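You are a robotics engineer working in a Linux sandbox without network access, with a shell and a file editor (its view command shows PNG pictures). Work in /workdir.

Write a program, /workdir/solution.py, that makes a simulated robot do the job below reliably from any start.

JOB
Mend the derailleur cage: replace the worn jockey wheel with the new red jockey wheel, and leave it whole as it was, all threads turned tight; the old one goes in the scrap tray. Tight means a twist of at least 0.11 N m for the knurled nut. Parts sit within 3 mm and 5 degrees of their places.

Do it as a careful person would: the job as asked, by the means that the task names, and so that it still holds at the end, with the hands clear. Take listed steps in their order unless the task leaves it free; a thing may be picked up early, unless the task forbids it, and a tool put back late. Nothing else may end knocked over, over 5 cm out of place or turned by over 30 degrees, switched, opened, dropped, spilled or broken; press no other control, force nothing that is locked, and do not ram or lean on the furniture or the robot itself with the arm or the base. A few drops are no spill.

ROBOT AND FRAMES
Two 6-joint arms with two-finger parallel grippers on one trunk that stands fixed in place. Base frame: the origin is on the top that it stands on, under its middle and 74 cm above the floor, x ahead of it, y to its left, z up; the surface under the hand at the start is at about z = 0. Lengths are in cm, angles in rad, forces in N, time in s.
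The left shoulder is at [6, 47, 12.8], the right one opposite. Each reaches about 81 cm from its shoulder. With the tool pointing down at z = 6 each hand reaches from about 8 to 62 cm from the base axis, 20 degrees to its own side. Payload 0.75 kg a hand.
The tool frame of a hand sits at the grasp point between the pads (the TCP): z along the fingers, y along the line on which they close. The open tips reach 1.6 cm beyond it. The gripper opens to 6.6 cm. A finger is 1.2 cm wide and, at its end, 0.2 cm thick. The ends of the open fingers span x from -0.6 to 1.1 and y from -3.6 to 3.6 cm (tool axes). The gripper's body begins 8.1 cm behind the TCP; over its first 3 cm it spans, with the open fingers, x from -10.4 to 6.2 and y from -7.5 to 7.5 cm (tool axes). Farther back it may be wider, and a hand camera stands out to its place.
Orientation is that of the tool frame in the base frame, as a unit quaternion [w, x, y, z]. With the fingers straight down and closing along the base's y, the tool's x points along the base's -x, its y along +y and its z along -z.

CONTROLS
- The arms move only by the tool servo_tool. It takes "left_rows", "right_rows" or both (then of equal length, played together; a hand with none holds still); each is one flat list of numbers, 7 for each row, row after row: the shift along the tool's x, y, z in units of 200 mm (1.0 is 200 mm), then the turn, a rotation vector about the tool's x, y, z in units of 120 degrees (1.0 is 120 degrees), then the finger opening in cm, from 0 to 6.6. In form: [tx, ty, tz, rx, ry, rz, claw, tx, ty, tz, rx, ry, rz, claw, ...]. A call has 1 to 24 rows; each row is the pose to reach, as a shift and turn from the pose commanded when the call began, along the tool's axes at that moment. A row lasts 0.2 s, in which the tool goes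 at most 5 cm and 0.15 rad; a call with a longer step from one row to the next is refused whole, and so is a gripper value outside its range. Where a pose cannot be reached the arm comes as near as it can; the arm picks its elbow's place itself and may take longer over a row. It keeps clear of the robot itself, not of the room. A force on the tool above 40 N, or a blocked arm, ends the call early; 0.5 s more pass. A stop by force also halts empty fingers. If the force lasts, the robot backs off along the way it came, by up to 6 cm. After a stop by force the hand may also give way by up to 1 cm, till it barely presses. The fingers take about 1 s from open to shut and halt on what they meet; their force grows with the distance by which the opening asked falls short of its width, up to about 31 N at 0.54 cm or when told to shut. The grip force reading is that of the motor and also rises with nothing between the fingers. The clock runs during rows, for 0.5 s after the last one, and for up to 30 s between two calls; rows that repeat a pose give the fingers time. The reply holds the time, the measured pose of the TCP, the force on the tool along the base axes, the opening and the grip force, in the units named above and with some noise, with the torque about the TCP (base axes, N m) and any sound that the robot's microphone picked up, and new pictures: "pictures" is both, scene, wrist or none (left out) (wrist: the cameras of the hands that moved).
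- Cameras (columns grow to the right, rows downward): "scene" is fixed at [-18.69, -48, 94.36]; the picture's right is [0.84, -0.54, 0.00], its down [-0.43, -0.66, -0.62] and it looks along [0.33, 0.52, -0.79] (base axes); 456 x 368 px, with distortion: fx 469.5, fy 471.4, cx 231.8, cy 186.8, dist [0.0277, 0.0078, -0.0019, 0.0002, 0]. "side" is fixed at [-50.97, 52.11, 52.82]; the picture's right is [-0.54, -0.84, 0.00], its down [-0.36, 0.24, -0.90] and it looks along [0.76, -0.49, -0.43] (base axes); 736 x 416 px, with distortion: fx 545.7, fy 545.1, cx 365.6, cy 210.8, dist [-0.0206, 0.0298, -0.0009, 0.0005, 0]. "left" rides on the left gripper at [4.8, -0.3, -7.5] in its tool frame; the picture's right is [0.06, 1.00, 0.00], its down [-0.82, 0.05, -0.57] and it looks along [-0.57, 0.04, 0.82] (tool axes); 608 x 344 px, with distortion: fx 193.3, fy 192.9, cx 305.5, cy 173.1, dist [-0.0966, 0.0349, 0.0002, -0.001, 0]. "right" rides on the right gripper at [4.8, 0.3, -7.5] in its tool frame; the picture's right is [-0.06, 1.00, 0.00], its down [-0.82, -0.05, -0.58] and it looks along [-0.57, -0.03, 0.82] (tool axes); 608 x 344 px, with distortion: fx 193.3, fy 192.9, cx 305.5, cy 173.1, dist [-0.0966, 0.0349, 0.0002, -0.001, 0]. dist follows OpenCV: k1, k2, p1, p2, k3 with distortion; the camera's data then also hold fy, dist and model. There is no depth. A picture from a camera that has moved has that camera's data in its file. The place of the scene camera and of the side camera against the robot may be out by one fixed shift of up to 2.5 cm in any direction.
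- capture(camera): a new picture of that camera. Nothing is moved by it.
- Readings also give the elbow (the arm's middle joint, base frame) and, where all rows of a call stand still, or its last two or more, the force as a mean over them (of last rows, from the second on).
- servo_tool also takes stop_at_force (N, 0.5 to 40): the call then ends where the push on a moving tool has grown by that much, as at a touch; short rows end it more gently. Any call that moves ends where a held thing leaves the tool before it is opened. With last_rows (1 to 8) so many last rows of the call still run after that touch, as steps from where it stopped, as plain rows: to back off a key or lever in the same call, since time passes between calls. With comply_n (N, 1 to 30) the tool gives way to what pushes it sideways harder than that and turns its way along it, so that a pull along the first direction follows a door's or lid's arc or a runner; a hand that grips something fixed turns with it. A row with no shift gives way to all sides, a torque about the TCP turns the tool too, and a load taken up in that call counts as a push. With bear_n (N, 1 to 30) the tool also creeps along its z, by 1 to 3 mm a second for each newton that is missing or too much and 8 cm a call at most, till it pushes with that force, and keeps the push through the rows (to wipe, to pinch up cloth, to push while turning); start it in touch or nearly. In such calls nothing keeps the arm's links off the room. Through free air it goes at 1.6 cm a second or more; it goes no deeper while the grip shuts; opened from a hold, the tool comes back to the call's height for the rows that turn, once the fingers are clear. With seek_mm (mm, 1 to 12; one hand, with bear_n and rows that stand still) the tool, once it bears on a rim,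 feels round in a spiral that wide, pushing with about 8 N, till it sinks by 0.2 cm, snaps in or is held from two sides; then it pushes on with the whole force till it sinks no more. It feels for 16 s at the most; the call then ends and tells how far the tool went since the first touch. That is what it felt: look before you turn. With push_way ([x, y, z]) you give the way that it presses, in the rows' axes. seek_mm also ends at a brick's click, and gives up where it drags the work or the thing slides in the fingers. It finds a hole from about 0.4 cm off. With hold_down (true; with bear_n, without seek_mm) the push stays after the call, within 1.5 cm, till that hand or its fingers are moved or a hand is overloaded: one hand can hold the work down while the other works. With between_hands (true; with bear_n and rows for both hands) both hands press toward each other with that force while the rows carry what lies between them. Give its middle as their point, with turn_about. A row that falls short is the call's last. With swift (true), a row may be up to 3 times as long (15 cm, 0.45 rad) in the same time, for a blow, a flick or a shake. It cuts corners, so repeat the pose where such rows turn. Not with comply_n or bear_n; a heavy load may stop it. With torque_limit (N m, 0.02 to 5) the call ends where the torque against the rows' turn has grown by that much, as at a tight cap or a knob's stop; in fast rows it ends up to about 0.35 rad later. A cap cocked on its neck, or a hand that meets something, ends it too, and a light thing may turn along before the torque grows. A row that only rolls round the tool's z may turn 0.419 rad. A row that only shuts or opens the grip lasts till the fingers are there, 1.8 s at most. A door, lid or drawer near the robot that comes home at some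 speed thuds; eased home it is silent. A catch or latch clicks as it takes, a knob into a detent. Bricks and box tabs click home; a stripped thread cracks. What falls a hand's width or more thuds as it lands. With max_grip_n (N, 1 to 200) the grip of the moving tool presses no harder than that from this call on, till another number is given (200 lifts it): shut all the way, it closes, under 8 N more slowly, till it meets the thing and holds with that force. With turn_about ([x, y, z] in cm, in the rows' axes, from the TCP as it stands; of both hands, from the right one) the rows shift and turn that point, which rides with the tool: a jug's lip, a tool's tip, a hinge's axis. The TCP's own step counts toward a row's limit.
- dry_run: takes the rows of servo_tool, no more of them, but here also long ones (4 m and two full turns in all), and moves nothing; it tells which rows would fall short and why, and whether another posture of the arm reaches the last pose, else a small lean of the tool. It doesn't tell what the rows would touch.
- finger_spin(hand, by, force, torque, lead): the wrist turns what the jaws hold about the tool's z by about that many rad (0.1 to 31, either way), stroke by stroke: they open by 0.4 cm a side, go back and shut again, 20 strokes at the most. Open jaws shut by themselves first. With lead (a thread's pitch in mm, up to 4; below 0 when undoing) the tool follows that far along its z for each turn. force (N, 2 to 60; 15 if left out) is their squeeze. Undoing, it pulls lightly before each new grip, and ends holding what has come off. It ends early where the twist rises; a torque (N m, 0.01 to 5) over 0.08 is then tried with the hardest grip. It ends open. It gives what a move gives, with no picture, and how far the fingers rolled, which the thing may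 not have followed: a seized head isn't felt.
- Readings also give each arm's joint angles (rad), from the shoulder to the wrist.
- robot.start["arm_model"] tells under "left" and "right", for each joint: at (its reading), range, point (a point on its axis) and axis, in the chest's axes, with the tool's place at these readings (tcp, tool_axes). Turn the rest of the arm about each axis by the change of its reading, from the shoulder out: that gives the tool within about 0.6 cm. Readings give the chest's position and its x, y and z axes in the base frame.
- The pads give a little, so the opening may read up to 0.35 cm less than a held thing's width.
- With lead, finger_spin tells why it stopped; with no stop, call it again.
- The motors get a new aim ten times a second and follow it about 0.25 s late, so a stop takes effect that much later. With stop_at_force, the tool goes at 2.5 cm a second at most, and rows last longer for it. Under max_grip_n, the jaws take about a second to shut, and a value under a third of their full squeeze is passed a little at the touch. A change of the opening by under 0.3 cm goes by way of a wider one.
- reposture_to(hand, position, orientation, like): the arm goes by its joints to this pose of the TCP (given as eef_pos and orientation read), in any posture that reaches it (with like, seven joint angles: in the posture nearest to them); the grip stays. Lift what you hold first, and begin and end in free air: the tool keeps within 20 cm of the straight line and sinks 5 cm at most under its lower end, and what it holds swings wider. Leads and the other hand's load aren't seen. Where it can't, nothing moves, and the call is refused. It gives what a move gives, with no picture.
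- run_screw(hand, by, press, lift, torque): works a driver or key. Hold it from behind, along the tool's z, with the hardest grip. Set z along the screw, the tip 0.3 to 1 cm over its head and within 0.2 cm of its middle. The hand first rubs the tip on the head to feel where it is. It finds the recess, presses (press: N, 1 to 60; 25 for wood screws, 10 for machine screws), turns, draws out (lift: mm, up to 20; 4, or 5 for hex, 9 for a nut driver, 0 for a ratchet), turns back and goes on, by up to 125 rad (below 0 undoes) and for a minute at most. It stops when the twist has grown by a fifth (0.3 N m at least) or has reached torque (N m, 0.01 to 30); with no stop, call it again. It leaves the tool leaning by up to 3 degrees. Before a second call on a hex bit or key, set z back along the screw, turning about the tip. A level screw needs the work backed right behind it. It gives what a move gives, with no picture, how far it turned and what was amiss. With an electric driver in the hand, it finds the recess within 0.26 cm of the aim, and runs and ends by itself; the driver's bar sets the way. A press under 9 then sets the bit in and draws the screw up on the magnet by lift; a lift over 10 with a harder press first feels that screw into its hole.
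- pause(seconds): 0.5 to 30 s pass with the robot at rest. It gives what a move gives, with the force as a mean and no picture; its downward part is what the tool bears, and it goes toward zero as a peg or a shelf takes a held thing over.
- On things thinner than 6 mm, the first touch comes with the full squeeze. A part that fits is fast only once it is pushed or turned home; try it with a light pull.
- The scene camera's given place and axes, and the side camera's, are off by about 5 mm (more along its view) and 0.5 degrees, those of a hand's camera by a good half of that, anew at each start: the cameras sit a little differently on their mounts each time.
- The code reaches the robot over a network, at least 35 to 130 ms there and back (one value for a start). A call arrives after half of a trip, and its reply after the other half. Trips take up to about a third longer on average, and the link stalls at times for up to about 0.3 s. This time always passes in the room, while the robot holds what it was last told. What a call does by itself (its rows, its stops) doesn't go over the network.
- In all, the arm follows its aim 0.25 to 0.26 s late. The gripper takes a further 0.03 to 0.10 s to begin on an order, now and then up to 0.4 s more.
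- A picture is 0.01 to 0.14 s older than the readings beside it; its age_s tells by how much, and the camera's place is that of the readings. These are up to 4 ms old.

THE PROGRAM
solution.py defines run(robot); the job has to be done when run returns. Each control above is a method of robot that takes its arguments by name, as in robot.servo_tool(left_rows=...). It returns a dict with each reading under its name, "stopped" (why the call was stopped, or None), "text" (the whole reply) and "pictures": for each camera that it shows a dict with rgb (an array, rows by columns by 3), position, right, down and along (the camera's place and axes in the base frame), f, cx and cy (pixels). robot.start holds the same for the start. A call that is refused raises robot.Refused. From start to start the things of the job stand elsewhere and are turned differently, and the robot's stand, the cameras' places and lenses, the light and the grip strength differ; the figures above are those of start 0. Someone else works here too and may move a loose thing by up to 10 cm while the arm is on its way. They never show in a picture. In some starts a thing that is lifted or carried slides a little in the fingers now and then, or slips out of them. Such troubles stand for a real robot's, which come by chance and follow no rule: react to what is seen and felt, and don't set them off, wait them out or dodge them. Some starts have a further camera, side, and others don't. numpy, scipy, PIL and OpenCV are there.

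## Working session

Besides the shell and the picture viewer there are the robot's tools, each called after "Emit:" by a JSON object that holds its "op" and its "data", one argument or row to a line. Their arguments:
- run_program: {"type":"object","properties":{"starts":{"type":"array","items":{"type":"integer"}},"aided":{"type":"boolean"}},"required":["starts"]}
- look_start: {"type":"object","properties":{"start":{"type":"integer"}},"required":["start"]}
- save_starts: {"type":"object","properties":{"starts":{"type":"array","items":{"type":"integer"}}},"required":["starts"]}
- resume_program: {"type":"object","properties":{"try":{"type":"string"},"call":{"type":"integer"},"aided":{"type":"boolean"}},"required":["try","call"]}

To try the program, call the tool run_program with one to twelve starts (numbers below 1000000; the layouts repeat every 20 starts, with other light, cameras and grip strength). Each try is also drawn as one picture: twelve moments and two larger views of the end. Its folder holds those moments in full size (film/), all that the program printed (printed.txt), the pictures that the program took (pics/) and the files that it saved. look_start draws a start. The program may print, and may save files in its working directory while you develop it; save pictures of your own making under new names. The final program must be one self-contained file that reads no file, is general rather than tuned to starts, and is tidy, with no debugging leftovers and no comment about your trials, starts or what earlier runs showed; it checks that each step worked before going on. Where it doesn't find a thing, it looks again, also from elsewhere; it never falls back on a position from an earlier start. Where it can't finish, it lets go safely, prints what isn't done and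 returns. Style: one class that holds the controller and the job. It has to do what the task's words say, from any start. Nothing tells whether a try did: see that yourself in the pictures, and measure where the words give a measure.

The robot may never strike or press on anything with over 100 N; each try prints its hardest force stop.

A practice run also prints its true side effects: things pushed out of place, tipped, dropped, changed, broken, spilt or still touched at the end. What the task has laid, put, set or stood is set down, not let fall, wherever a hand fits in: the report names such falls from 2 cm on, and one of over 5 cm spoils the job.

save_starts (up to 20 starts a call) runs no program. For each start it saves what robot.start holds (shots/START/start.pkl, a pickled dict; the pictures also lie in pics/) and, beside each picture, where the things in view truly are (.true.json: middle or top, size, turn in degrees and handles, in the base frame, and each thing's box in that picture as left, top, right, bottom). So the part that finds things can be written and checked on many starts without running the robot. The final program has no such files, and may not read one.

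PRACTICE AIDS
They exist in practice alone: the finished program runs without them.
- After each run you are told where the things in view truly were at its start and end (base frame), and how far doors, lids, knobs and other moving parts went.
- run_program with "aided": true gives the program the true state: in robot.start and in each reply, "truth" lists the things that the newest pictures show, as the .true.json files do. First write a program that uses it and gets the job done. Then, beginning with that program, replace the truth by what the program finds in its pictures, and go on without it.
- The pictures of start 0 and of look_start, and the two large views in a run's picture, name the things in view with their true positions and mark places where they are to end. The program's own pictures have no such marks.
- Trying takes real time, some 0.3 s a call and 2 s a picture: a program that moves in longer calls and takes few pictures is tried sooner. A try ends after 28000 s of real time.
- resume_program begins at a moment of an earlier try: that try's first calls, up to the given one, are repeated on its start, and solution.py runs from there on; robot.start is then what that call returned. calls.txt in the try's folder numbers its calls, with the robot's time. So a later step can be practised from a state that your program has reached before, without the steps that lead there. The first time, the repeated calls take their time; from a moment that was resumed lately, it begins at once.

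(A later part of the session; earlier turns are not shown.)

```bash
cd /workdir && sed -n 331,700p src/40_job.py; cat mk.sh mkfinal.sh dev/sub.py
```

```text
        Pressed into the notch between the fingers' edges, it takes more twist than between their pads.
        """
        yaw = self.easy_yaw(arm, nut.stud) - 0.1 - 0.25 * way
        self.roll_to(arm, yaw)
        self.fingers(arm, 4.5)
        self.grip_nut(arm, nut, yaw, 0.55)
        press = np.array([-0.7, -0.4 * way, -0.1, 0, 0, 0])
        self.servo(arm, [press / 2, press])
        withstood = way < 0 and not self.roll(arm, -0.5, pace=0.1, torque_limit=TIGHT)
        if withstood or way > 0:
            self.roll(arm, -0.3 if withstood else 0.5, pace=0.15)
        self.servo(arm, [-press / 2, -press])
        self.fingers(arm, 4.5)
        self.move(arm, hanging(nut.frame[:3, 3] + UP * (nut.height + TIP), yaw), stride=0.5)
        self.fingers(arm, 3.0)
        return withstood

    def unscrew(self, arm, nut):
        """Slacken a nut and turn it back, half a turn at a time, till a light pull lifts it."""
        self.travel(arm, hanging(nut.stud + UP * CLEAR), 3.0)
        self.sight_board(arm, self.look(arm))
        for _ in range(8):
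            self.grip_nut(arm, nut, 0)
            if self.roll(arm, 0.6, pace=0.1, torque_limit=SNUG):
                break
            self.fingers(arm, 3.0)
            for _ in range(2):
                self.wrench(arm, nut, 1)
        else:
            raise RuntimeError("the nut does not come loose")
        for _ in range(24):
            self.fingers(arm, 3.0)
            self.roll_to(arm, 0)
            self.grip_nut(arm, nut, 0)
            self.roll(arm, np.pi, PITCH / 2)
            nut.frame[2, 3] = min(nut.frame[2, 3] + PITCH / 2, STUD_TOP)
            if nut.frame[2, 3] > STUD_TOP - 0.1 and self.comes_up(arm, nut):
                return
        raise RuntimeError("the nut does not come off")

    def comes_up(self, arm, nut):
        """Pull lightly on a gripped nut."""
        tool = self.tool(arm)
        for pull in (0.35, 0.7, 1.0):
            self.move(arm, nudged(tool, UP * pull), touching=True)
            if self.push(arm) < -7:
                break
            if self.tool(arm)[2, 3] > tool[2, 3] + 0.35:
                nut.frame[2, 3] += gap(tool, self.tool(arm))[2]
                nut.mounted = False
                self.take(arm, nut)
                return True
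        arm.load, nut.mounted = None, True
        self.move(arm, nudged(tool, -UP * 0.05), touching=True)
        return False

    def bring_in_reach(self, arm, part):
        for _ in range(3):
            self.locate(arm, part)
            if not hemmed_in(part, part.frame[:3, 3], part.yaw) > 0.1:
                return
            self.draw_out(arm, part)
        raise RuntimeError(f"the {part.name} does not come out from under the derailleur")

    def take_off(self, arm, part):
        """Take a part off its stud, or pick it up where it lies."""
        if not part.mounted:
            self.bring_in_reach(arm, part)
        if not part.mounted:
            self.grip(arm, part, part.yaw)
        elif part.name == "nut":
            self.unscrew(arm, part)
        else:
            yaw = 0 if part.round else np.pi / 2
            self.travel(arm, hanging(part.stud + UP * CLEAR, yaw), part.claw)
            self.sight_board(arm, self.look(arm))
            self.grip(arm, part, yaw)
        self.lift(arm, min(STUD_TOP + 1.8 - part.frame[2, 3], 4.2))
        self.check_hold(arm)

    def put_aside(self, part):
        place = self.parking_place(self.right, part)
        self.take_off(self.right, part)
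        self.set_down(self.right, place)

    def step_back(self, arm):
        """Take an arm out of the other's way."""
        self.travel(arm, arm.base @ hanging([16, arm.side * 27, 20], -arm.side))

    def carry_to_tray(self, arm):
        """Bring the held wheel over the tray's middle, keeping it low once it is clear of the jig."""
        for _ in range(4):
            place = np.r_[self.tray[:2, 3], TRAY_TOP + 1]
            yaw = self.grip_yaw(arm, arm.load, self.tray)
            way = np.linspace(np.r_[self.foot(arm)[:2], place[2]], place, 40)
            self.travel(arm, self.holding_at(arm, [*way[beyond_board(way) > 4.5], place][0], yaw))
            self.move(arm, self.holding_at(arm, place, yaw), stride=1.5, rest=2)
            tray, whole = spot_tray(self.look(arm), place)
            out('tray low', whole, tray is not None and (tray[:3, 3], np.degrees(yaw_of(tray))))  # DEV
            if whole and norm(gap(tray, self.tray)[:2]) < 1.2:
                return
            self.find_tray(arm)
        raise RuntimeError("the scrap tray is not seen under the hand")

    def scrap(self, wheel):
        arm = self.left
        self.step_back(self.right)
        self.find_tray(arm)
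        if not wheel.mounted:
            self.locate(arm, wheel)
        place = wheel.frame[:3, 3]
        if self.in_tray(place) and abs(carry(inv(self.tray), place)[1]) > 1.3:
            print("The worn wheel lies in the scrap tray, too near its wall to be taken up again.")
        else:
            self.take_off(arm, wheel)
            self.carry_to_tray(arm)
            place = self.tray[:3, 3]
            self.set_down(arm, place)
            if not self.lies_at(self.look_down(arm, place, self.grip_yaw(arm, wheel, self.tray)), wheel, place, 3.5):
                raise RuntimeError("the worn wheel is not seen in the tray")
        self.step_back(arm)

    def lies_at(self, view, part, place, within):
        out('lies', part.name, [(round(float(g.match), 2), g.frame[:3, 3] - place) for g in spot_part(view, part, place, within + 1)])  # DEV
        return any(guess.match > 0.6 and norm(guess.frame[:3, 3] - place) < within
                   for guess in spot_part(view, part, place, within + 1))

    def put_on(self, part):
        arm, place, yaw = self.right, part.stud + UP * part.seat, 0 if part.round else np.pi / 2
        self.take_off(arm, part)
        self.slide_on(arm, place, yaw)
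        self.let_go(arm)
        if not self.lies_at(self.look_down(arm, place, 0), part, place, 0.3):
            raise RuntimeError(f"the {part.name} is not seen in its place")
        part.mounted = True

    def start_nut(self, arm, nut):
        """Set a nut on its stud and turn it till it withstands a pull."""
        top, sweep = nut.stud + UP * STUD_TOP, np.pi + 0.8
        self.travel(arm, self.holding_at(arm, top + UP, np.pi))
        for _ in range(6):
            self.sight_board(arm, self.check_hold(arm))
            self.settle(arm, self.holding_at(arm, top + 0.15 * UP, np.pi), 0.05, 20)
            for depth in (0.1, 0.25, 0.4):
                self.move(arm, self.holding_at(arm, top - depth * UP, np.pi), stride=0.1, touching=True)
                if self.push(arm) > 4:
                    break
            out('nut at', self.foot(arm) - top)  # DEV
            self.roll(arm, -sweep, pace=0.25)
            nut.frame = pose(np.r_[top[:2], self.foot(arm)[2]])
            if not self.comes_up(arm, nut):
                nut.frame = pose(top - UP * PITCH / 2)
                self.fingers(arm, 3.0)
                return
            self.roll_to(arm, np.pi)
        raise RuntimeError("the nut does not take the thread")

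    def screw_on(self, nut):
        """Run a nut down till it is snug, then wrench it till it has twice withstood the full twist."""
        arm = self.right
        if nut.mounted:
            self.travel(arm, hanging(nut.stud + UP * CLEAR, np.pi), 3.0)
        else:
            self.take_off(arm, nut)
            self.start_nut(arm, nut)
        for _ in range(24):
            self.roll_to(arm, np.pi)
            self.grip_nut(arm, nut, np.pi)
            snug = not self.roll(arm, -np.pi, -PITCH / 2, pace=0.2, torque_limit=SNUG)
            turned = abs(wrapped(yaw_of(self.tool(arm)) - np.pi))
            nut.frame[2, 3] = max(nut.frame[2, 3] - PITCH * turned / (2 * np.pi), nut.seat)
            self.fingers(arm, 3.0)
            if snug and turned < 1:
                break
        else:
            raise RuntimeError("the nut does not come snug")
        out('snug at', nut.frame[2, 3] - nut.seat)  # DEV
        if nut.frame[2, 3] > nut.seat + 0.25:
            self.take_off(arm, nut)
            raise RuntimeError("the nut jammed above its seat")
        proofs = 0
        for _ in range(12):
            proofs += self.wrench(arm, nut, -1)
            self.look(arm); out('wrenched', proofs, truth('nut'))  # DEV
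            if proofs == 2:
                self.move(arm, nudged(self.tool(arm), UP * 3), stride=1.0)
                return
        raise RuntimeError("the nut does not come tight")

    def get_ready(self):
        """Calibrate both arms and make sure that everything for the job is there."""
        for arm in (self.left, self.right):
            place = carry(inv(arm.base), self.tool(arm)[:3, 3])
            self.move(arm, arm.base @ hanging([20, place[1], max(place[2], 27)]))
            self.step_back(arm)
        for arm in (self.left, self.right):
            self.get_bearings(arm)
            self.step_back(arm)
        stud = self.worn_stud(self.right)
        self.parts = [make_part("nut", place) for place in STUDS] + [make_part("cage plate", np.zeros(3))]
        self.parts += [make_part(name, stud) for name in ("dust cover", "bearing seal", "worn wheel", "new wheel")]
        new = self.parts[-1]
        new.mounted, new.frame = False, None
        self.locate(self.right, new)

    def recover(self):
        """After a mishap: let go of what is fast, set down what is loose, and get clear of the work."""
        for arm in (self.left, self.right):
            tool = self.tool(arm)
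            if arm.load and arm.load.mounted:
                self.let_go(arm)
            elif not arm.load and arm.claw < 1:
                self.fingers(arm, min(self.read(arm, "gripper_width") + 1.3, OPEN))
            if tool[2, 3] < CLEAR - 0.5:
                self.move(arm, nudged(tool, UP * (CLEAR - tool[2, 3])), stride=0.5)
            self.look(arm); out(truth('nut', 'plate', 'seal', 'cover', 'wheel'))  # DEV
            if arm.load:
                self.set_down(arm, self.parking_place(arm, arm.load))
        self.step_back(self.left)

    def attempt(self, what, step, *things, tries=6):
        for count in range(tries):
            try:
                if count:
                    self.recover()
                step(*things)
                return True
            except (RuntimeError, np.linalg.LinAlgError, self.robot.Refused) as mishap:
                print(len(LOG), end=' '); out('MISHAP', what, mishap)  # DEV
                print(f"Trouble while trying to {what}: {mishap}.")
        return False

    def run(self):
        if not self.attempt("find the cage and the new wheel", self.get_ready, tries=3):
            print("Not done: nothing has been touched, the worn wheel is still in the cage.")
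            return
        *nuts, plate, cover, seal, worn, new = self.parts
        steps = [(f"take the {part.name} off", self.put_aside, part) for part in (*nuts, plate, cover, seal)]
        steps += [("put the worn wheel in the scrap tray", self.scrap, worn)]
        steps += [(f"put the {part.name} on", self.put_on, part) for part in (new, seal, cover, plate)]
        steps += [("screw a nut on tight", self.screw_on, nut) for nut in nuts]
        undone, blocked = [], False
        for what, step, part in steps:
            if blocked:
                undone.append(what)
            elif not self.attempt(what, step, part):
                undone.append(what)
                self.attempt("let go", self.recover, tries=2)
                blocked = step in (self.put_aside, self.put_on) or worn.mounted
        self.attempt("get the hands clear", self.step_back, self.right, tries=2)
        print("Not done: " + "; ".join(undone) if undone else "The cage is mended.")
#!/bin/bash
# mk.sh [experiment]  -> dev build
cd /workdir; cat src/[1-8]*.py src/90_dev.py ${1:+dev/$1.py} > solution.py; python3 -m py_compile solution.py
python3 dev/names.py
#!/bin/bash
cd /workdir; (cat src/[1-8]*.py | grep -v '# DEV$'; printf '\n\ndef run(robot):\n    CageMender(robot).run()\n') > solution.py
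python3 -m py_compile solution.py; awk 'length>120{print length": "$0}' solution.py; grep -nE "\bout\(|truth|LOG|DEV" solution.py; wc -l solution.py; python3 dev/names.py
def sub(f,a,b):
    f='/workdir/src/'+f; s=open(f).read(); assert s.count(a)==1,(s.count(a),a); open(f,'w').write(s.replace(a,b))

import re
def method(f,name,new):
    p='/workdir/src/'+f; s=open(p).read()
    m=re.search(r'^    def '+name+r'\(.*?(?=^    def |^    # ---|\Z)',s,re.S|re.M); assert m,name
    new=new.strip('\n')+'\n\n' if new else ''
    open(p,'w').write((s[:m.start()]+new+s[m.end():]).rstrip('\n')+'\n')
```

```bash
cd /workdir && cat src/90_dev.py dev/lib.py dev/rep.sh; cat dev/x22.py; grep -nE "peck|seated|hold new|MISHAP|ground new" runs/053_start5109/out.txt | head -90 | cut -c1-170
```

```text
# ======== development wrapper
import pickle, time, traceback
np.set_printoptions(precision=2, suppress=True, linewidth=220)
LOG = []
def out(*a): print(*a, file=open('out.txt', 'a'))
class Proxy:
    def __init__(s, r): s._r = r; s.start = r.start; s.Refused = r.Refused; s.job = None; LOG.append(dict(r.start, tag='start', fn='start'))
    def __getattr__(s, n):
        f = getattr(s._r, n)
        def call(**k):
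            o = f(**k); st = [x.name for x in traceback.extract_stack()[:-1]]; st = st[len(st) - st[::-1].index('run'):]
            e = dict(o, tag='/'.join(x for x in st if x not in ('servo', 'experiment')), fn=n, args=k); LOG.append(e); j = s.job
            h = k.get('hand') or k.get('camera') or ('left' if 'left_rows' in k else 'right' if 'right_rows' in k else s.h); s.h = h
            if j and h in ('left', 'right'):
                a = getattr(j, h); old = j.reply
                if 't' in o and h + '_eef_pos' in o: j.reply = o
                T = j.tool(a); e.update(load=a.load and a.load.name, hold=a.hold, tool=T, camera=T @ a.mount, gains=a.gains, hand=h, lag=a.lag.copy(), q=j.angles(a), w=float(j.read(a, 'gripper_width')))
                if n != 'capture':
                    extra = [l for l in o['text'].split('\n') if not l.startswith(('left', 'right', 'chest', 't:'))]
                    out(len(LOG) - 1, e['tag'][-40:], h[0], o.get('t'), T[:3, 3], 'tilt', np.degrees(T[:2, 2]).round(1), 'yaw %.0f' % np.degrees(yaw_of(T)), 'F', j.read(a, 'contact_force'), 'Mz', j.read(a, 'moment')[2],
                        'w', e['w'], 'g', j.read(a, 'gripper_force'), {x: y for x, y in k.items() if 'rows' not in x} or '', *[x[:110] for x in extra])
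                else: out(len(LOG) - 1, 'PIC', e['tag'][-40:])
                j.reply = old
            return o
        return call
def truth(*names):
    for e in LOG[::-1]:
        if e.get('truth') and e.get('pictures'):
            return [(t['name'], t['centre'], t['yaw'], t['tilt']) for t in e['truth'] if 'centre' in t and any(n in t['name'] for n in names)]
def true_hold(j, a):
    o = np.array([12, round(inv(j.right.base)[1, 3] / 5) * 5, 0]); T = j.tool(a); p = a.load; key = p.name.split()[-1]
    c = [t for t in LOG[-1].get('truth') or [] if key in t['name'] and 'centre' in t and norm(t['centre'] - o - T[:3, 3]) < 3]
    return ('true', carry(inv(T), c[0]['centre'] - o - UP * (p.height if p.round else 1.3) / 2) - a.hold[:3, 3], c[0]['tilt']) if c else ''
def run(robot):
    p = Proxy(robot); t0 = time.process_time()
    try:
        p.job = j = CageMender(p)
        experiment(j) if 'experiment' in globals() else j.run()
    except Exception:
        traceback.print_exc(); out(traceback.format_exc())
    finally:
        print('calls', len(LOG), 'pics', sum(bool(e.get('pictures')) for e in LOG), 'cpu %.0f' % (time.process_time() - t0))
        pickle.dump(LOG, open('log.pkl', 'wb'))
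def resumed(j, *arms):
    global find_board
    old = find_board
    def find_board(v, c):
        f, m = old(v, c); mid = np.array([np.mean(BOARD_X), np.mean(BOARD_Y), 0])
        return (f if f[0, 0] > 0 else f @ upright(mid, np.pi) @ pose(-mid)), m
    j.robot.start = dict(j.robot.start, pictures={})
    for a in arms:
        j.get_bearings(a)
        if len(arms) > 1: j.step_back(a)
import pickle,glob,sys
exec(''.join(open(f).read() for f in sorted(glob.glob('/workdir/src/[1-8]*.py'))))
np.set_printoptions(precision=2,suppress=True,linewidth=200)
def load(r): return pickle.load(open(glob.glob(f'/workdir/runs/{r}' if '_start' in r else f'/workdir/runs/{r}*')[0]+'/log.pkl','rb'))
def V(e): return make_view(e['pictures'][e['hand']],e['camera'],e['gains'])
def plan(e,c,reach,S=380,grid=.5,gain=1.3):
    v=V(e); P,C,_=plan_view(v,np.array(c,float),reach,2*reach/(S-1)); im=np.clip(C[:S,:S,::-1]*gain,0,255).astype('u1').copy()
    for a in np.arange(-int(reach/grid),int(reach/grid)+1)*grid:
        k=int(round((a/reach+1)/2*(S-1))); l=6 if abs(a-round(a))<1e-6 else 3
        cv2.line(im,(k,S//2-l),(k,S//2+l),(0,255,255)); cv2.line(im,(S//2-l,k),(S//2+l,k),(0,255,255))
    return im
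def grid(ims,cols,f='a'):
    ims=list(ims)
    while len(ims)%cols: ims.append(ims[0]*0)
    cv2.imwrite(f'/workdir/v/{f}.png',np.vstack([np.hstack(ims[i:i+cols]) for i in range(0,len(ims),cols)]))
def overlay(v,fit,S=300,text='',pad=12):
    d=fit.drawn; d=d[in_frame(v,d,-20)]; c=(d.max(0)+d.min(0))/2; r=np.ptp(d,axis=0).max()/2+pad; k=S/2/r
    im=cv2.warpAffine(np.clip(v.image[...,::-1]*1.3,0,255).astype('u1'),np.array([[k,0,S/2-k*c[0]],[0,k,S/2-k*c[1]]]),(S,S),flags=cv2.INTER_CUBIC)
    for p,f,u in zip(fit.drawn,fit.fits,fit.usable): cv2.circle(im,tuple(((p-c)*k+S/2).round().astype(int).tolist()),1,(255,255,0) if f else (255,0,255) if u else (0,0,0),-1)
    cv2.putText(im,text,(3,12),0,.4,(0,255,255)); return im
def V(e):
    v=make_view(e['pictures'][e['hand']],e['camera'],e['gains']); mask_fingers(v,e['tool'],e['w']); return v
#!/bin/bash
# rep.sh RUN pattern
for d in /workdir/runs/$1_start*; do echo "== $(basename $d)"; grep -E "^($2)" $d/out.txt | cut -c1-${3:-200}; done

def experiment(j):
    resumed(j, j.right)
    w = make_part('nut', STUDS[0]); w.mounted = False; w.frame = pose([-8, -21.6, 0]); j.parts = [w]
    j.attempt('nut', j.screw_on, w, tries=1)
576:ground new wheel 0.06
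585:hold new wheel [ 0.07 -0.   -0.    0.    0.   -0.  ] 33 0.92 0.92 ('true', array([-0.1 ,  0.04, -0.  ]), 0)
590:hold new wheel [ 0.04 -0.01 -0.    0.    0.   -0.  ] 36 1.00 1.00 ('true', array([0.01, 0.03, 0.09]), 0)
597:peck new wheel 0 [0.03 0.09 2.58] 2.43 [ 0.5 -0.5  0.7]
606:peck new wheel 0 [ 0.   -0.02  2.03] 1.98 [-1.   0.9  1.1]
608:peck new wheel 0 [ 0.05 -0.07  1.74] 1.53 [ 0.9 -0.8  4.5]
613:peck new wheel 1 [0.07 0.14 1.75] 1.44 [ 0.9 -0.2  4.6]
616:peck new wheel 2 [0.06 0.13 1.74] 1.45 [ 0.6 -0.5  5. ]
619:peck new wheel 3 [0.06 0.13 1.75] 1.44 [-0.5 -1.6  8.6]
623:peck new wheel 4 [-0.03  0.14  1.74] 1.45 [1.6 0.4 6.2]
627:peck new wheel 5 [0.06 0.14 1.76] 1.44 [ 0.3 -0.7  6.3]
633:peck new wheel 6 [-0.04 -0.15  1.74] 1.46 [-0.7 -1.5  8.9]
637:peck new wheel 7 [-0.07  0.2   1.74] 1.44 [-1.9 -0.8  8.7]
644:peck new wheel 8 [ 0.11 -0.05  1.75] 1.44 [-1.5 -1.4  4.6]
656:peck new wheel 9 [-0.06  0.1   1.72] 1.45 [-0.4 -0.4  5.2]
660:peck new wheel 10 [-0.01  0.2   1.76] 1.42 [-1.6 -0.9  1.7]
664:peck new wheel 10 [0.02 0.2  1.64] 0.97 [-3.  -6.1 17.1]
675:peck new wheel 11 [ 0.08 -0.14  1.66] 1.34 [ 0.  -0.4  7.7]
679:peck new wheel 12 [-0.13  0.18  1.62] 1.36 [ 1.1 -0.8  6.6]
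684:peck new wheel 13 [0.13 0.09 1.62] 1.32 [-0.8 -0.2  7.9]
693:peck new wheel 14 [-0.06  0.05  1.59] 1.32 [ 0.7 -1.   5.3]
697:peck new wheel 15 [-0.03  0.17  1.62] 1.29 [ 0.9 -1.8  8.1]
703:peck new wheel 16 [ 0.11 -0.03  1.63] 1.32 [-0.8  0.2  6.1]
708:peck new wheel 17 [-0.08  0.16  1.63] 1.33 [1.6 1.3 7.8]
714:peck new wheel 18 [0.07 0.12 1.61] 1.33 [-0.9 -1.5  5.6]
721:peck new wheel 19 [-0.1  -0.2   1.65] 1.31 [-0.2  0.4  7.2]
727:peck new wheel 20 [-0.07  0.17  1.62] 1.35 [ 1.  -1.2 11.1]
732:peck new wheel 21 [ 0.07 -0.18  1.65] 1.32 [-0.1  0.1  7.3]
738:peck new wheel 22 [-0.23 -0.09  1.67] 1.35 [-0.2  1.2  8. ]
743:peck new wheel 23 [-0.02  0.19  1.63] 1.37 [-0.9 -2.6 11.3]
748:peck new wheel 24 [ 0.08 -0.18  1.63] 1.33 [-1.4  0.1  8.4]
753:peck new wheel 25 [-0.18  0.18  1.63] 1.33 [-0.3 -3.4  7.3]
762:peck new wheel 26 [0.16 0.08 1.63] 1.33 [-2.3 -4.3  7.1]
773:peck new wheel 27 [-0.08 -0.13  1.66] 1.33 [-0.3 -0.3  5. ]
782:peck new wheel 28 [-0.15  0.14  1.65] 1.36 [ 0.3 -3.2  4.2]
784:MISHAP put the new wheel on the new wheel does not go over the stud
826:ground new wheel 0.05
841:hold new wheel [-0.   -0.03  0.    0.   -0.    0.  ] 32 0.89 0.89 ('true', array([-0.04, -0.09, -0.25]), 7)
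846:hold new wheel [ 0.1 -0.  -0.   0.  -0.   0. ] 26 0.72 0.72 ('true', array([ 0.04,  0.09, -0.16]), 7)
858:peck new wheel 0 [0.06 0.17 2.68] 2.43 [-0.5 -0.6  4.3]
865:peck new wheel 1 [-0.09  0.23  2.69] 2.38 [-1.3 -1.   2.7]
869:peck new wheel 1 [ 0.11 -0.01  2.06] 1.93 [1.  1.4 0.2]
872:peck new wheel 1 [ 0.09 -0.08  1.53] 1.48 [0.5 1.3 5.5]
878:peck new wheel 2 [-0.08  0.15  1.54] 1.23 [-0.2 -0.2  6.8]
882:peck new wheel 3 [0.07 0.09 1.56] 1.24 [-0.8  0.5  5.9]
887:peck new wheel 4 [-0.03  0.16  1.54] 1.26 [1.  0.9 6.6]
892:peck new wheel 5 [0.04 0.14 1.55] 1.24 [ 0.1 -1.5  4.7]
896:peck new wheel 6 [0.   0.17 1.55] 1.25 [0.7 1.6 4.3]
901:peck new wheel 7 [0.01 0.17 1.53] 1.25 [-0.6 -1.4  9. ]
906:peck new wheel 8 [ 0.15 -0.03  1.46] 1.23 [-0.1 -0.1  7.9]
911:peck new wheel 9 [-0.09  0.1   1.52] 1.16 [ 0.  -0.7  7.7]
916:peck new wheel 10 [0.09 0.17 1.5 ] 1.22 [-0.8 -2.3  7.1]
921:peck new wheel 11 [ 0.01 -0.21  1.46] 1.20 [0.7 1.1 7.1]
927:peck new wheel 12 [-0.09  0.14  1.52] 1.16 [-0.7 -2.8 10.5]
936:peck new wheel 13 [ 0.19 -0.03  1.47] 1.22 [ 0.  -1.   7.5]
941:peck new wheel 14 [-0.15 -0.16  1.47] 1.17 [ 0.3 -1.6  6.8]
946:peck new wheel 15 [-0.04  0.14  1.5 ] 1.17 [-0.9 -1.4  8.9]
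951:peck new wheel 16 [ 0.12 -0.17  1.49] 1.20 [0.  0.9 5.8]
956:peck new wheel 17 [-0.12  0.12  1.51] 1.19 [ 1.1 -3.   8. ]
962:peck new wheel 18 [0.04 0.16 1.49] 1.21 [-0.9 -3.2  5.8]
972:peck new wheel 19 [ 0.02 -0.17  1.42] 1.19 [-1.2 -0.2  8.8]
977:peck new wheel 20 [-0.06  0.13  1.5 ] 1.12 [-0.4 -1.7  9.3]
983:peck new wheel 21 [0.18 0.05 1.5 ] 1.20 [-1.3 -1.4  8.5]
990:peck new wheel 22 [-0.19 -0.13  1.49] 1.20 [-1.6 -0.3  7.8]
996:peck new wheel 23 [0.04 0.16 1.48] 1.19 [-0.7 -4.6 10.5]
1002:peck new wheel 24 [ 0.15 -0.14  1.46] 1.18 [0.2 0.4 6.9]
1010:peck new wheel 25 [-0.15  0.07  1.5 ] 1.16 [-0.2 -2.9 10.1]
1017:peck new wheel 26 [0.21 0.04 1.49] 1.20 [-0.7 -2.6 10.3]
1023:peck new wheel 27 [-0.05 -0.21  1.43] 1.19 [ 1.2 -0.1  5.5]
1031:peck new wheel 28 [-0.08  0.18  1.5 ] 1.13 [ -0.4 -10.4  10.9]
1034:peck new wheel 29 [-0.07  0.16  1.5 ] 1.20 [-1.2 -2.1  3.2]
1035:MISHAP put the new wheel on the new wheel does not go over the stud
1078:ground new wheel 0.06
1084:hold new wheel [-0.14 -0.02  0.    0.   -0.    0.  ] 35 0.97 0.97 ('true', array([-0.15, -0.07, -0.22]), 7)
1089:hold new wheel [ 0.1  -0.01 -0.   -0.   -0.    0.  ] 24 0.67 0.67 ('true', array([ 0.03,  0.04, -0.16]), 7)
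1095:peck new wheel 0 [-0.12 -0.12  2.49] 2.43 [-0.5  1.4  2.1]
1099:peck new wheel 0 [-0.    0.16  2.05] 1.98 [-0.3  0.1  1. ]
1108:peck new wheel 0 [-0.05 -0.05  1.61] 1.53 [0.3 0.9 1.5]
1110:peck new wheel 0 [-0.08 -0.02  1.2 ] 1.08 [0.4 0.5 1.5]
1112:seated [-0.01 -0.05  0.16] [1.5 1.  1.5]
1158:peck bearing seal 0 [ 0.06 -0.06  1.69] 1.62 [0.4 0.1 1.1]
1162:peck bearing seal 0 [-0.03  0.03  1.26] 1.17 [0.5 0.3 0.7]
1167:peck bearing seal 0 [-0.03  0.04  0.8 ] 0.72 [0.2 2.1 0.8]
1170:peck bearing seal 0 [-0.04  0.02  0.35] 0.27 [-0.5  0.2  1.4]
1172:seated [-0.05  0.06  0.12] [0.2 0.  1.6]
1238:peck dust cover 0 [-0.03 -0.07  1.07] 1.22 [-0.8 -1.2 -0.9]
1242:peck dust cover 0 [0.07 0.06 0.9 ] 0.77 [0.5 1.  1. ]
1245:peck dust cover 0 [0.05 0.07 0.52] 0.32 [ 0.2 -0.5  8.1]
1251:peck dust cover 1 [-0.04 -0.1   0.15] 0.22 [-0.5  1.3  0.7]
1253:seated [-0.06 -0.1   0.05] [0.4 2.1 2.2]
```

```bash
cd /workdir && grep -nE "park|MISHAP" runs/053_start4514/out.txt | head -20; ls runs/053_start4514 | head; df -h . | tail -1; nproc
```

```text
56:56 side/parking_place/look_down/travel/move r 75.4 [ -6.61 -24.2   11.48] tilt [ 0.2 -0.4] yaw 105 F [-0.4 -0.3 -1.6] Mz -0.03 w 6.59 g 0.0 
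57:57 side/parking_place/look_down/travel/move r 77.0 [ -0.04 -21.13  17.79] tilt [-0.  -0.4] yaw 90 F [-0.7 -2.2 -1.9] Mz 0.02 w 6.59 g 0.2 
58:58 side/parking_place/look_down/travel/move r 78.1 [  0.01 -21.17  17.98] tilt [-0.2 -0. ] yaw 90 F [ 0.9  0.  -1.5] Mz -0.04 w 6.59 g 0.0 
59:59 PIC t/put_aside/parking_place/look_down/look
60:60 side/parking_place/look_down/travel/move r 79.6 [  8.12 -25.23  18.07] tilt [0.1 0.1] yaw 90 F [-1.2 -2.6  0.4] Mz -0.01 w 6.59 g 0.0 
61:61 side/parking_place/look_down/travel/move r 80.8 [  8.15 -25.22  18.  ] tilt [ 0.1 -0.1] yaw 90 F [-0.2  0.2  1. ] Mz 0.04 w 6.59 g 0.1 
62:62 PIC t/put_aside/parking_place/look_down/look
63:63 side/parking_place/look_down/travel/move r 82.5 [  8.   -15.27  17.91] tilt [-0.2  0. ] yaw 90 F [-0.2 -3.9 -1.1] Mz 0.01 w 6.59 g 0.1 
64:64 side/parking_place/look_down/travel/move r 83.6 [  8.   -15.16  18.03] tilt [-0.2 -0.1] yaw 90 F [-0.8 -3.1 -1.2] Mz -0.02 w 6.59 g 0.1 
65:65 PIC t/put_aside/parking_place/look_down/look
66:park nut [ 12.79 -16.84  -0.19] 488.3125
241:239 side/parking_place/look_down/travel/move r 318.7 [ -0.34 -16.97  11.6 ] tilt [0.  0.2] yaw 75 F [-1.  -0.4 -1.5] Mz 0.03 w 3.18 g 0.1 
242:240 side/parking_place/look_down/travel/move r 320.1 [  0.04 -21.28  18.18] tilt [0.1 0.4] yaw 90 F [ 0.6  0.7 -1.1] Mz -0.01 w 6.58 g 0.1 
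243:241 side/parking_place/look_down/travel/move r 321.3 [ -0.04 -21.2   18.03] tilt [ 0.1 -0.1] yaw 90 F [ 0.  -2.   0.5] Mz -0.01 w 6.58 g 0.1 
244:242 PIC t/put_aside/parking_place/look_down/look
245:243 side/parking_place/look_down/travel/move r 322.8 [  8.02 -25.13  18.16] tilt [0.1 0.1] yaw 90 F [-1.  -0.7 -1.1] Mz -0.03 w 6.58 g 0.0 
246:244 side/parking_place/look_down/travel/move r 323.9 [  8.06 -25.1   18.06] tilt [0.1 0.1] yaw 90 F [0.4 0.5 1.1] Mz 0.05 w 6.58 g 0.0 
247:245 PIC t/put_aside/parking_place/look_down/look
248:246 side/parking_place/look_down/travel/move r 325.6 [  8.01 -15.18  18.02] tilt [-0.1  0.1] yaw 90 F [-0.8 -2.6 -0.9] Mz 0.01 w 6.58 g 0.0 
249:247 side/parking_place/look_down/travel/move r 326.8 [  7.96 -15.17  18.04] tilt [ 0.1 -0.1] yaw 90 F [-0.8 -3.  -0.6] Mz -0.01 w 6.58 g 0.1 
calls.txt
film
film.png
log.pkl
out.txt
pics
printed.txt
solution.py
/dev/vda        252G   11G   71G  13% /
2
```

```bash
cd /workdir && sed -n 596,625p runs/053_start5109/out.txt | cut -c1-190; sed -n 872,883p runs/053_start5109/out.txt | cut -c1-190; for r in 052 053; do for d in runs/${r}_start*; do echo -n "$d: "; awk '/^peck/{k=$2" "$3; c=$4} /^seated/{printf "%s=%s  ", k, c}' $d/out.txt; echo; done; done
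```

```text
578 attempt/put_on/slide_on/move r 744.3 [ 0.08 -4.11  9.47] tilt [0.1 0.4] yaw -0 F [ 0.5 -0.5  0.7] Mz 0.01 w 5.34 g 26.0 
peck new wheel 0 [0.03 0.09 2.58] 2.43 [ 0.5 -0.5  0.7]
579 attempt/put_on/slide_on/settle/move r 745.2 [ 0.08 -4.1   9.45] tilt [0.1 0.5] yaw -0 F [0.6 0.9 1. ] Mz -0.01 w 5.34 g 25.5 
580 attempt/put_on/slide_on/settle/move r 746.2 [ 0.16 -4.2   9.32] tilt [0.2 0.1] yaw 0 F [ 0.3 -1.6  0.7] Mz 0.0 w 5.34 g 25.9 
581 attempt/put_on/slide_on/settle/move r 747.2 [ 0.07 -4.37  9.25] tilt [ 0.2 -0.6] yaw 0 F [-0.2 -4.4 -0.9] Mz 0.03 w 5.34 g 25.9 
582 attempt/put_on/slide_on/settle/move r 748.2 [-0.05 -4.25  9.3 ] tilt [-0.1 -0.2] yaw -0 F [-0.4 -4.6 -0.1] Mz 0.0 w 5.34 g 26.0 
583 attempt/put_on/slide_on/settle/move r 749.1 [-0.   -4.08  9.34] tilt [-0.   0.2] yaw -0 F [-1.  -0.5 -0.4] Mz -0.04 w 5.34 g 26.2 
584 attempt/put_on/slide_on/settle/move r 750.1 [ 0.01 -4.09  9.34] tilt [-0.   0.2] yaw 0 F [-0.3  1.6 -0.4] Mz -0.03 w 5.34 g 26.0 
585 attempt/put_on/slide_on/settle/move r 751.1 [ 0.09 -4.18  9.35] tilt [0.2 0. ] yaw 0 F [-0.6  0.9 -0.5] Mz -0.08 w 5.34 g 26.1 
586 attempt/put_on/slide_on/move r 752.6 [ 0.06 -4.21  8.92] tilt [-0.1 -0.1] yaw 0 F [-1.   0.9  1.1] Mz 0.02 w 5.34 g 26.3 
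peck new wheel 0 [ 0.   -0.02  2.03] 1.98 [-1.   0.9  1.1]
587 attempt/put_on/slide_on/move r 754.2 [ 0.1  -4.26  8.64] tilt [ 0.1 -0.3] yaw 0 F [ 0.9 -0.8  4.5] Mz -0.04 w 5.34 g 26.0 
peck new wheel 0 [ 0.05 -0.07  1.74] 1.53 [ 0.9 -0.8  4.5]
588 attempt/put_on/slide_on/move r 755.2 [ 0.1  -4.26  8.65] tilt [ 0.1 -0.3] yaw 0 F [0.5 3.  0.6] Mz 0.03 w 5.34 g 25.7 
589 attempt/put_on/slide_on/settle/move r 756.1 [-0.03 -4.28  8.65] tilt [-0.3 -0.3] yaw -0 F [1.4 2.2 0.8] Mz -0.03 w 5.34 g 26.2 
590 attempt/put_on/slide_on/settle/move r 757.1 [ 0.04 -4.22  8.77] tilt [-0.  -0.1] yaw -0 F [ 0.1  0.6 -1.9] Mz -0.02 w 5.34 g 26.5 
591 attempt/put_on/slide_on/move r 758.7 [ 0.11 -4.07  8.64] tilt [0.2 0.5] yaw 0 F [ 0.9 -0.2  4.6] Mz -0.04 w 5.34 g 26.0 
peck new wheel 1 [0.07 0.14 1.75] 1.44 [ 0.9 -0.2  4.6]
592 attempt/put_on/slide_on/move r 759.6 [ 0.1  -4.23  8.71] tilt [0.2 0. ] yaw 0 F [-0.2 -2.2 -0.4] Mz -0.07 w 5.34 g 25.5 
593 attempt/put_on/slide_on/move r 761.0 [ 0.1  -4.07  8.63] tilt [0.3 0.4] yaw -0 F [ 0.6 -0.5  5. ] Mz 0.01 w 5.34 g 25.6 
peck new wheel 2 [0.06 0.13 1.74] 1.45 [ 0.6 -0.5  5. ]
594 attempt/put_on/slide_on/move r 762.0 [ 0.07 -4.29  8.75] tilt [ 0.2 -0.4] yaw -0 F [ 0.8 -3.3 -1. ] Mz 0.0 w 5.34 g 26.0 
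595 attempt/put_on/slide_on/move r 763.3 [ 0.11 -4.08  8.64] tilt [0.1 0.3] yaw 0 F [-0.5 -1.6  8.6] Mz -0.03 w 5.34 g 26.1 
peck new wheel 3 [0.06 0.13 1.75] 1.44 [-0.5 -1.6  8.6]
596 attempt/put_on/slide_on/move r 764.3 [ 0.04 -4.21  8.66] tilt [-0.2 -0.1] yaw 0 F [-0.1  1.7 -0.5] Mz 0.01 w 5.34 g 26.1 
597 attempt/put_on/slide_on/settle/move r 765.3 [-0.   -4.24  8.71] tilt [ 0.1 -0.1] yaw 0 F [ 0.9  0.4 -1.9] Mz 0.0 w 5.34 g 26.1 
598 attempt/put_on/slide_on/move r 766.6 [ 0.01 -4.07  8.63] tilt [0.2 0.4] yaw -0 F [1.6 0.4 6.2] Mz 0.08 w 5.34 g 26.0 
peck new wheel 4 [-0.03  0.14  1.74] 1.45 [1.6 0.4 6.2]
599 attempt/put_on/slide_on/move r 767.6 [ 0.02 -4.02  8.71] tilt [0.2 0.1] yaw 0 F [ 0.2 -2.  -1. ] Mz -0.02 w 5.34 g 25.7 
600 attempt/put_on/slide_on/settle/move r 768.6 [ 0.04 -4.17  8.74] tilt [-0.3 -0.1] yaw 0 F [ 0.7  1.6 -1.3] Mz -0.04 w 5.34 g 26.3 
peck new wheel 1 [ 0.09 -0.08  1.53] 1.48 [0.5 1.3 5.5]
811 attempt/put_on/slide_on/move r 1004.2 [ 0.06 -4.23  8.5 ] tilt [ 0.1 -0.5] yaw -0 F [1.1 2.4 0.9] Mz -0.01 w 5.32 g 26.8 
812 attempt/put_on/slide_on/settle/move r 1005.2 [-0.02 -4.29  8.51] tilt [-0.1 -0.6] yaw 0 F [ 1.1  0.1 -2. ] Mz 0.04 w 5.32 g 26.1 
813 attempt/put_on/slide_on/settle/move r 1006.1 [-0.02 -4.24  8.54] tilt [-0.  -0.3] yaw -0 F [ 0.7  0.4 -2. ] Mz 0.02 w 5.32 g 25.5 
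814 attempt/put_on/slide_on/settle/move r 1007.1 [-0.02 -4.15  8.67] tilt [-0.  -0.2] yaw 0 F [-0.6 -1.8 -2. ] Mz 0.01 w 5.32 g 26.1 
815 attempt/put_on/slide_on/move r 1008.7 [-0.1  -4.02  8.49] tilt [-0.3  0.3] yaw -0 F [-0.2 -0.2  6.8] Mz 0.02 w 5.32 g 26.0 
peck new wheel 2 [-0.08  0.15  1.54] 1.23 [-0.2 -0.2  6.8]
816 attempt/put_on/slide_on/move r 1009.6 [-0.11 -4.14  8.52] tilt [-0.4 -0. ] yaw -0 F [ 0.  -3.1 -0.4] Mz -0.05 w 5.32 g 25.6 
817 attempt/put_on/slide_on/settle/move r 1010.6 [-0.07 -4.19  8.59] tilt [-0.3 -0.4] yaw -0 F [-0.6 -2.2 -1.7] Mz -0.03 w 5.32 g 26.0 
818 attempt/put_on/slide_on/move r 1012.0 [ 0.03 -4.08  8.51] tilt [0.2 0.2] yaw 0 F [-0.8  0.5  5.9] Mz 0.0 w 5.32 g 26.3 
peck new wheel 3 [0.07 0.09 1.56] 1.24 [-0.8  0.5  5.9]
819 attempt/put_on/slide_on/move r 1013.0 [ 0.06 -4.14  8.6 ] tilt [ 0.1 -0.1] yaw 0 F [ 0.2 -2.9 -1.5] Mz -0.04 w 5.32 g 26.1 
runs/052_start2100: 
runs/052_start2201: 
runs/052_start2302: 
runs/052_start2807: 
runs/052_start3009: 
runs/052_start3110: 
runs/052_start3211: 
runs/052_start3312: 
runs/052_start3413: 
runs/052_start3716: 
runs/053_start4003: new wheel=0  bearing seal=0  dust cover=0  cage plate=0  
runs/053_start4104: new wheel=1  bearing seal=1  dust cover=0  cage plate=12  
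runs/053_start4205: new wheel=0  bearing seal=0  dust cover=0  cage plate=0  
runs/053_start4306: new wheel=0  bearing seal=14  dust cover=0  cage plate=0  
runs/053_start4408: new wheel=0  bearing seal=1  dust cover=0  cage plate=0  
runs/053_start4514: new wheel=0  
runs/053_start4717: new wheel=0  bearing seal=0  dust cover=0  cage plate=0  
runs/053_start4818: new wheel=0  bearing seal=2  dust cover=3  cage plate=0  
runs/053_start4919: new wheel=0  bearing seal=0  dust cover=0  cage plate=0  
runs/053_start5007: new wheel=0  bearing seal=0  dust cover=0  cage plate=0  
runs/053_start5109: new wheel=0  bearing seal=0  dust cover=1  cage plate=0  
```

```bash
cd /workdir && sed -n 589,594p runs/053_start5109/calls.txt | cut -c1-150; cat > solution.py <<'E'
import numpy as np
def run(robot):
    r = robot.start
    def show(r): print(r['t'], r['right_eef_pos'], r['right_contact_force'], r['right_gripper_width'], r.get('stopped'), [l for l in r['text'].split('\n') if not l.startswith(('left', 'right', 'chest', 't:'))])
    show(r)
    show(robot.servo_tool(right_rows=[0,0,0,0,0,0,0]*2, bear_n=3, seek_mm=3))
E
```

```text
589 756.1 s servo_tool
590 757.1 s servo_tool
591 758.7 s servo_tool
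592 759.6 s servo_tool
593 761.0 s servo_tool
594 762.0 s servo_tool
```

Emit:
{"op": "resume_program", "data": {
  "try": "053_start5109",
  "call": 591
}}

```text
start 5109: the program ran to its end; ended at 766 s after 1 calls; force stops 0; side effects: cage wheel is still touched; picture: runs/054_start5109/film.png
truly, at the start (base frame, cm): red jockey wheel middle [12.0, 4.2, 5.4], turned -90.0 degrees; bearing seal middle [12.0, 4.2, 6.0], turned -90.0 degrees; red jockey wheel middle [20.0, -17.6, 2.2], turned -96.0 degrees; bearing seal middle [12.0, -4.2, 6.0], turned -90.0 degrees; cage plate middle [12.0, 0.0, 7.3], turned -90.0 degrees; knurled nut middle [12.0, 4.2, 7.7], turned -90.0 degrees; knurled nut middle [12.0, -4.2, 7.7], turned -90.0 degrees; worn jockey wheel middle [12.0, -4.2, 5.4], turned -90.0 degrees; scrap tray top [12.0, 28.0, 0.4], turned -90.0 degrees; oil can middle [49.8, 43.1, 9.3], turned -104.0 degrees; leaflet middle [43.4, -11.2, 13.3], turned -82.0 degrees; wheel rest middle [20.0, -17.6, 0.9], turned -96.0 degrees; scrap tray middle [12.0, 28.0, 1.5], turned -90.0 degrees
truly, at the end (base frame, cm): red jockey wheel middle [12.0, 4.2, 5.4], turned -90.0 degrees; bearing seal middle [12.0, 4.2, 6.0], turned -90.0 degrees; dust cover middle [12.0, 4.2, 6.4], turned -90.0 degrees; red jockey wheel middle [12.0, -4.2, 5.4], turned -126.0 degrees; bearing seal middle [19.1, -26.2, 0.2], turned -31.0 degrees; dust cover middle [12.1, -22.0, 0.2], turned -15.0 degrees; cage plate middle [2.4, -21.6, 0.7], turned -90.0 degrees; knurled nut middle [7.6, -19.5, 0.6], turned -103.0 degrees; knurled nut middle [12.0, -17.1, 0.6], turned -116.0 degrees; worn jockey wheel middle [12.2, 28.2, 0.8], turned -91.0 degrees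; scrap tray top [12.0, 28.0, 0.4], turned -90.0 degrees; wheel rest middle [20.0, -17.6, 0.9], turned -96.0 degrees; scrap tray middle [12.0, 28.0, 1.5], turned -90.0 degrees; leaflet middle [43.4, -11.2, 13.3], turned -82.0 degrees; oil can middle [49.8, 43.1, 9.3], turned -104.0 degrees
758.7 [11.73, -3.8, 8.74] [0.6, 1.1, 4.7] 5.34 None []
765.6 [11.6, -3.88, 7.06] [-0.6, 0.0, 2.5] 5.34 stopped in row 2 (right hand): it sank and bears again, or is held from two sides; the commanded pose is now the measured one ['the right tool went since the first touch: [-0.14, -0.04, -1.67]', 'stopped in row 2 (right hand): it sank and bears again, or is held from two sides; the commanded pose is now the measured one']
```

```bash
cd /workdir && grep -B1 -E "^peck bearing seal [0-4] " runs/053_start4306/out.txt | cut -c1-140; grep -B1 -E "^peck cage plate" runs/053_start4104/out.txt | cut -c1-140; grep "hold cage" runs/053_start4104/out.txt
```

```text
634 attempt/put_on/slide_on/move r 828.8 [-0.02 -4.19  9.06] tilt [0.2 0. ] yaw 0 F [0.9 0.  0.9] Mz -0.01 w 2.55 g 33.0 
peck bearing seal 0 [ 0.   -0.01  1.56] 1.62 [0.9 0.  0.9]
635 attempt/put_on/slide_on/move r 830.2 [-0.05 -4.14  8.6 ] tilt [ 0.2 -0.2] yaw 0 F [0.4 0.  1.5] Mz 0.04 w 2.55 g 33.3 
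peck bearing seal 0 [-0.03  0.03  1.1 ] 1.17 [0.4 0.  1.5]
636 attempt/put_on/slide_on/move r 831.6 [-0.04 -4.05  8.45] tilt [0.2 0.1] yaw 0 F [-0.2  0.4  4.2] Mz 0.06 w 2.55 g 33.1 
peck bearing seal 0 [-0.02  0.13  0.94] 0.72 [-0.2  0.4  4.2]
--
641 attempt/put_on/slide_on/move r 837.2 [ 0.04 -4.2   8.45] tilt [0.6 0.5] yaw -0 F [-0.6 -0.3  8.9] Mz 0.03 w 2.55 g 32.8 
peck bearing seal 1 [ 0.07 -0.01  0.95] 0.64 [-0.6 -0.3  8.9]
--
644 attempt/put_on/slide_on/move r 840.8 [ 0.04 -4.12  8.46] tilt [0.3 0.6] yaw 0 F [ 0.2 -0.3 10.2] Mz 0.03 w 2.55 g 33.2 
peck bearing seal 2 [0.06 0.08 0.96] 0.65 [ 0.2 -0.3 10.2]
--
646 attempt/put_on/slide_on/move r 843.2 [ 0.01 -4.12  8.46] tilt [0.2 0.5] yaw -0 F [-0.6  0.5  6.7] Mz -0.02 w 2.55 g 32.9 
peck bearing seal 3 [0.02 0.07 0.96] 0.66 [-0.6  0.5  6.7]
--
649 attempt/put_on/slide_on/move r 846.6 [ 0.02 -4.11  8.46] tilt [0.3 0.5] yaw -0 F [ 0.3 -1.8  6.6] Mz 0.04 w 2.55 g 33.0 
peck bearing seal 4 [0.05 0.08 0.96] 0.66 [ 0.3 -1.8  6.6]
836 attempt/put_on/slide_on/move r 1122.6 [-0.07 -0.18  9.62] tilt [0. 0.] yaw 90 F [0.  0.3 2. ] Mz -0.01 w 0.49 g 29.1 
peck cage plate 0 [-0.05 -0.03  0.73] 0.75 [0.  0.3 2. ]
837 attempt/put_on/slide_on/move r 1124.1 [ 0.   -0.17  9.27] tilt [0.2 0. ] yaw 90 F [-0.3 -0.3  2.3] Mz 0.06 w 0.49 g 28.7 
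peck cage plate 0 [ 0.03 -0.02  0.39] 0.30 [-0.3 -0.3  2.3]
--
839 attempt/put_on/slide_on/move r 1126.8 [-0.03 -0.08  9.15] tilt [-0.1  0.4] yaw 90 F [ 0.1  1.4 12.1] Mz -0.03 w 0.49 g 28.6 
peck cage plate 0 [-0.01  0.08  0.26] -0.10 [ 0.1  1.4 12.1]
--
845 attempt/put_on/slide_on/move r 1133.7 [-0.06 -0.13  9.13] tilt [0.1 0.6] yaw 90 F [-0.9  1.6  9.6] Mz 0.0 w 0.49 g 29.1 
peck cage plate 1 [-0.03  0.04  0.25] -0.04 [-0.9  1.6  9.6]
--
849 attempt/put_on/slide_on/move r 1138.6 [ 0.06 -0.18  9.15] tilt [0.1 0.1] yaw 90 F [-1.5  1.1  2.9] Mz 0.01 w 0.49 g 28.8 
peck cage plate 2 [ 0.09 -0.02  0.27] -0.05 [-1.5  1.1  2.9]
--
853 attempt/put_on/slide_on/move r 1143.2 [ 0.03 -0.14  9.12] tilt [0.3 0.6] yaw 90 F [ 1.4 -0.5 14.8] Mz 0.0 w 0.49 g 29.1 
peck cage plate 2 [0.06 0.03 0.24] -0.10 [ 1.4 -0.5 14.8]
--
861 attempt/put_on/slide_on/move r 1152.2 [-0.03 -0.23  9.13] tilt [0.  0.3] yaw 90 F [-0.8  2.3  5.8] Mz 0.0 w 0.49 g 29.3 
peck cage plate 3 [-0.01 -0.07  0.24] -0.06 [-0.8  2.3  5.8]
--
867 attempt/put_on/slide_on/move r 1159.0 [-0.09 -0.11  9.12] tilt [0.  0.3] yaw 90 F [-0.2  0.6  6.7] Mz -0.06 w 0.49 g 29.3 
peck cage plate 4 [-0.07  0.05  0.23] -0.06 [-0.2  0.6  6.7]
--
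873 attempt/put_on/slide_on/move r 1165.8 [ 0.03 -0.04  9.13] tilt [-0.1  0.1] yaw 90 F [-1.8 -2.7  9.1] Mz -0.06 w 0.49 g 28.9 
peck cage plate 5 [0.05 0.11 0.24] -0.07 [-1.8 -2.7  9.1]
--
878 attempt/put_on/slide_on/move r 1171.7 [ 0.   -0.22  9.11] tilt [0.2 0.5] yaw 90 F [1.1 0.5 8.4] Mz 0.06 w 0.49 g 29.0 
peck cage plate 6 [ 0.03 -0.05  0.23] -0.06 [1.1 0.5 8.4]
--
883 attempt/put_on/slide_on/move r 1177.4 [-0.06 -0.08  9.12] tilt [ 0.1 -0.2] yaw 90 F [-0.9 -5.4  6.4] Mz -0.07 w 0.49 g 28.5 
peck cage plate 7 [-0.04  0.06  0.23] -0.07 [-0.9 -5.4  6.4]
--
888 attempt/put_on/slide_on/move r 1183.2 [ 0.05 -0.13  9.13] tilt [-0.1  0.6] yaw 90 F [-0.4  2.6  2.6] Mz 0.03 w 0.49 g 29.1 
peck cage plate 8 [0.07 0.04 0.24] -0.07 [-0.4  2.6  2.6]
--
893 attempt/put_on/slide_on/move r 1188.9 [ 0.07 -0.09  9.13] tilt [0.  0.3] yaw 90 F [-2.7 -4.9 13.6] Mz -0.05 w 0.49 g 29.1 
peck cage plate 8 [0.09 0.07 0.24] -0.10 [-2.7 -4.9 13.6]
--
901 attempt/put_on/slide_on/move r 1198.1 [-0.08 -0.17  9.11] tilt [-0.2  0.1] yaw 90 F [2.1 2.9 4.8] Mz -0.04 w 0.49 g 28.7 
peck cage plate 9 [-0.07 -0.02  0.22] -0.06 [2.1 2.9 4.8]
--
907 attempt/put_on/slide_on/move r 1204.8 [ 0.02 -0.03  9.11] tilt [ 0.1 -0.1] yaw 90 F [-0.6  0.6  1. ] Mz -0.09 w 0.49 g 28.9 
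peck cage plate 10 [0.05 0.11 0.22] -0.08 [-0.6  0.6  1. ]
--
912 attempt/put_on/slide_on/move r 1210.6 [ 0.03 -0.03  9.1 ] tilt [0.  0.2] yaw 90 F [-0.4 -9.7 16.7] Mz -0.01 w 0.49 g 29.0 
peck cage plate 10 [0.05 0.12 0.21] -0.10 [-0.4 -9.7 16.7]
--
914 attempt/put_on/slide_on/move r 1213.2 [ 0.03 -0.04  9.09] tilt [0.1 0.7] yaw 90 F [ 1.  -1.   9.8] Mz -0.07 w 0.49 g 28.6 
peck cage plate 11 [0.05 0.13 0.21] -0.09 [ 1.  -1.   9.8]
--
920 attempt/put_on/slide_on/move r 1220.0 [-0.11 -0.08  9.07] tilt [0. 0.] yaw 90 F [ 1.8 -4.6  5.2] Mz -0.08 w 0.49 g 28.7 
peck cage plate 12 [-0.09  0.06  0.18] -0.09 [ 1.8 -4.6  5.2]
hold cage plate [-0.1  -0.01  0.    0.   -0.    0.  ] 23 0.92 0.82 ('true', array([-0.08, -0.05, -0.01]), 0)
hold cage plate [-0.08 -0.02  0.    0.    0.    0.25] 30 1.00 1.00 ('true', array([-0.08, -0.04, -0.03]), 0)
hold cage plate [ 0.02  0.03 -0.   -0.01 -0.   -0.89] 17 0.71 0.55 ('true', array([0.01, 0.01, 0.31]), 1)
```

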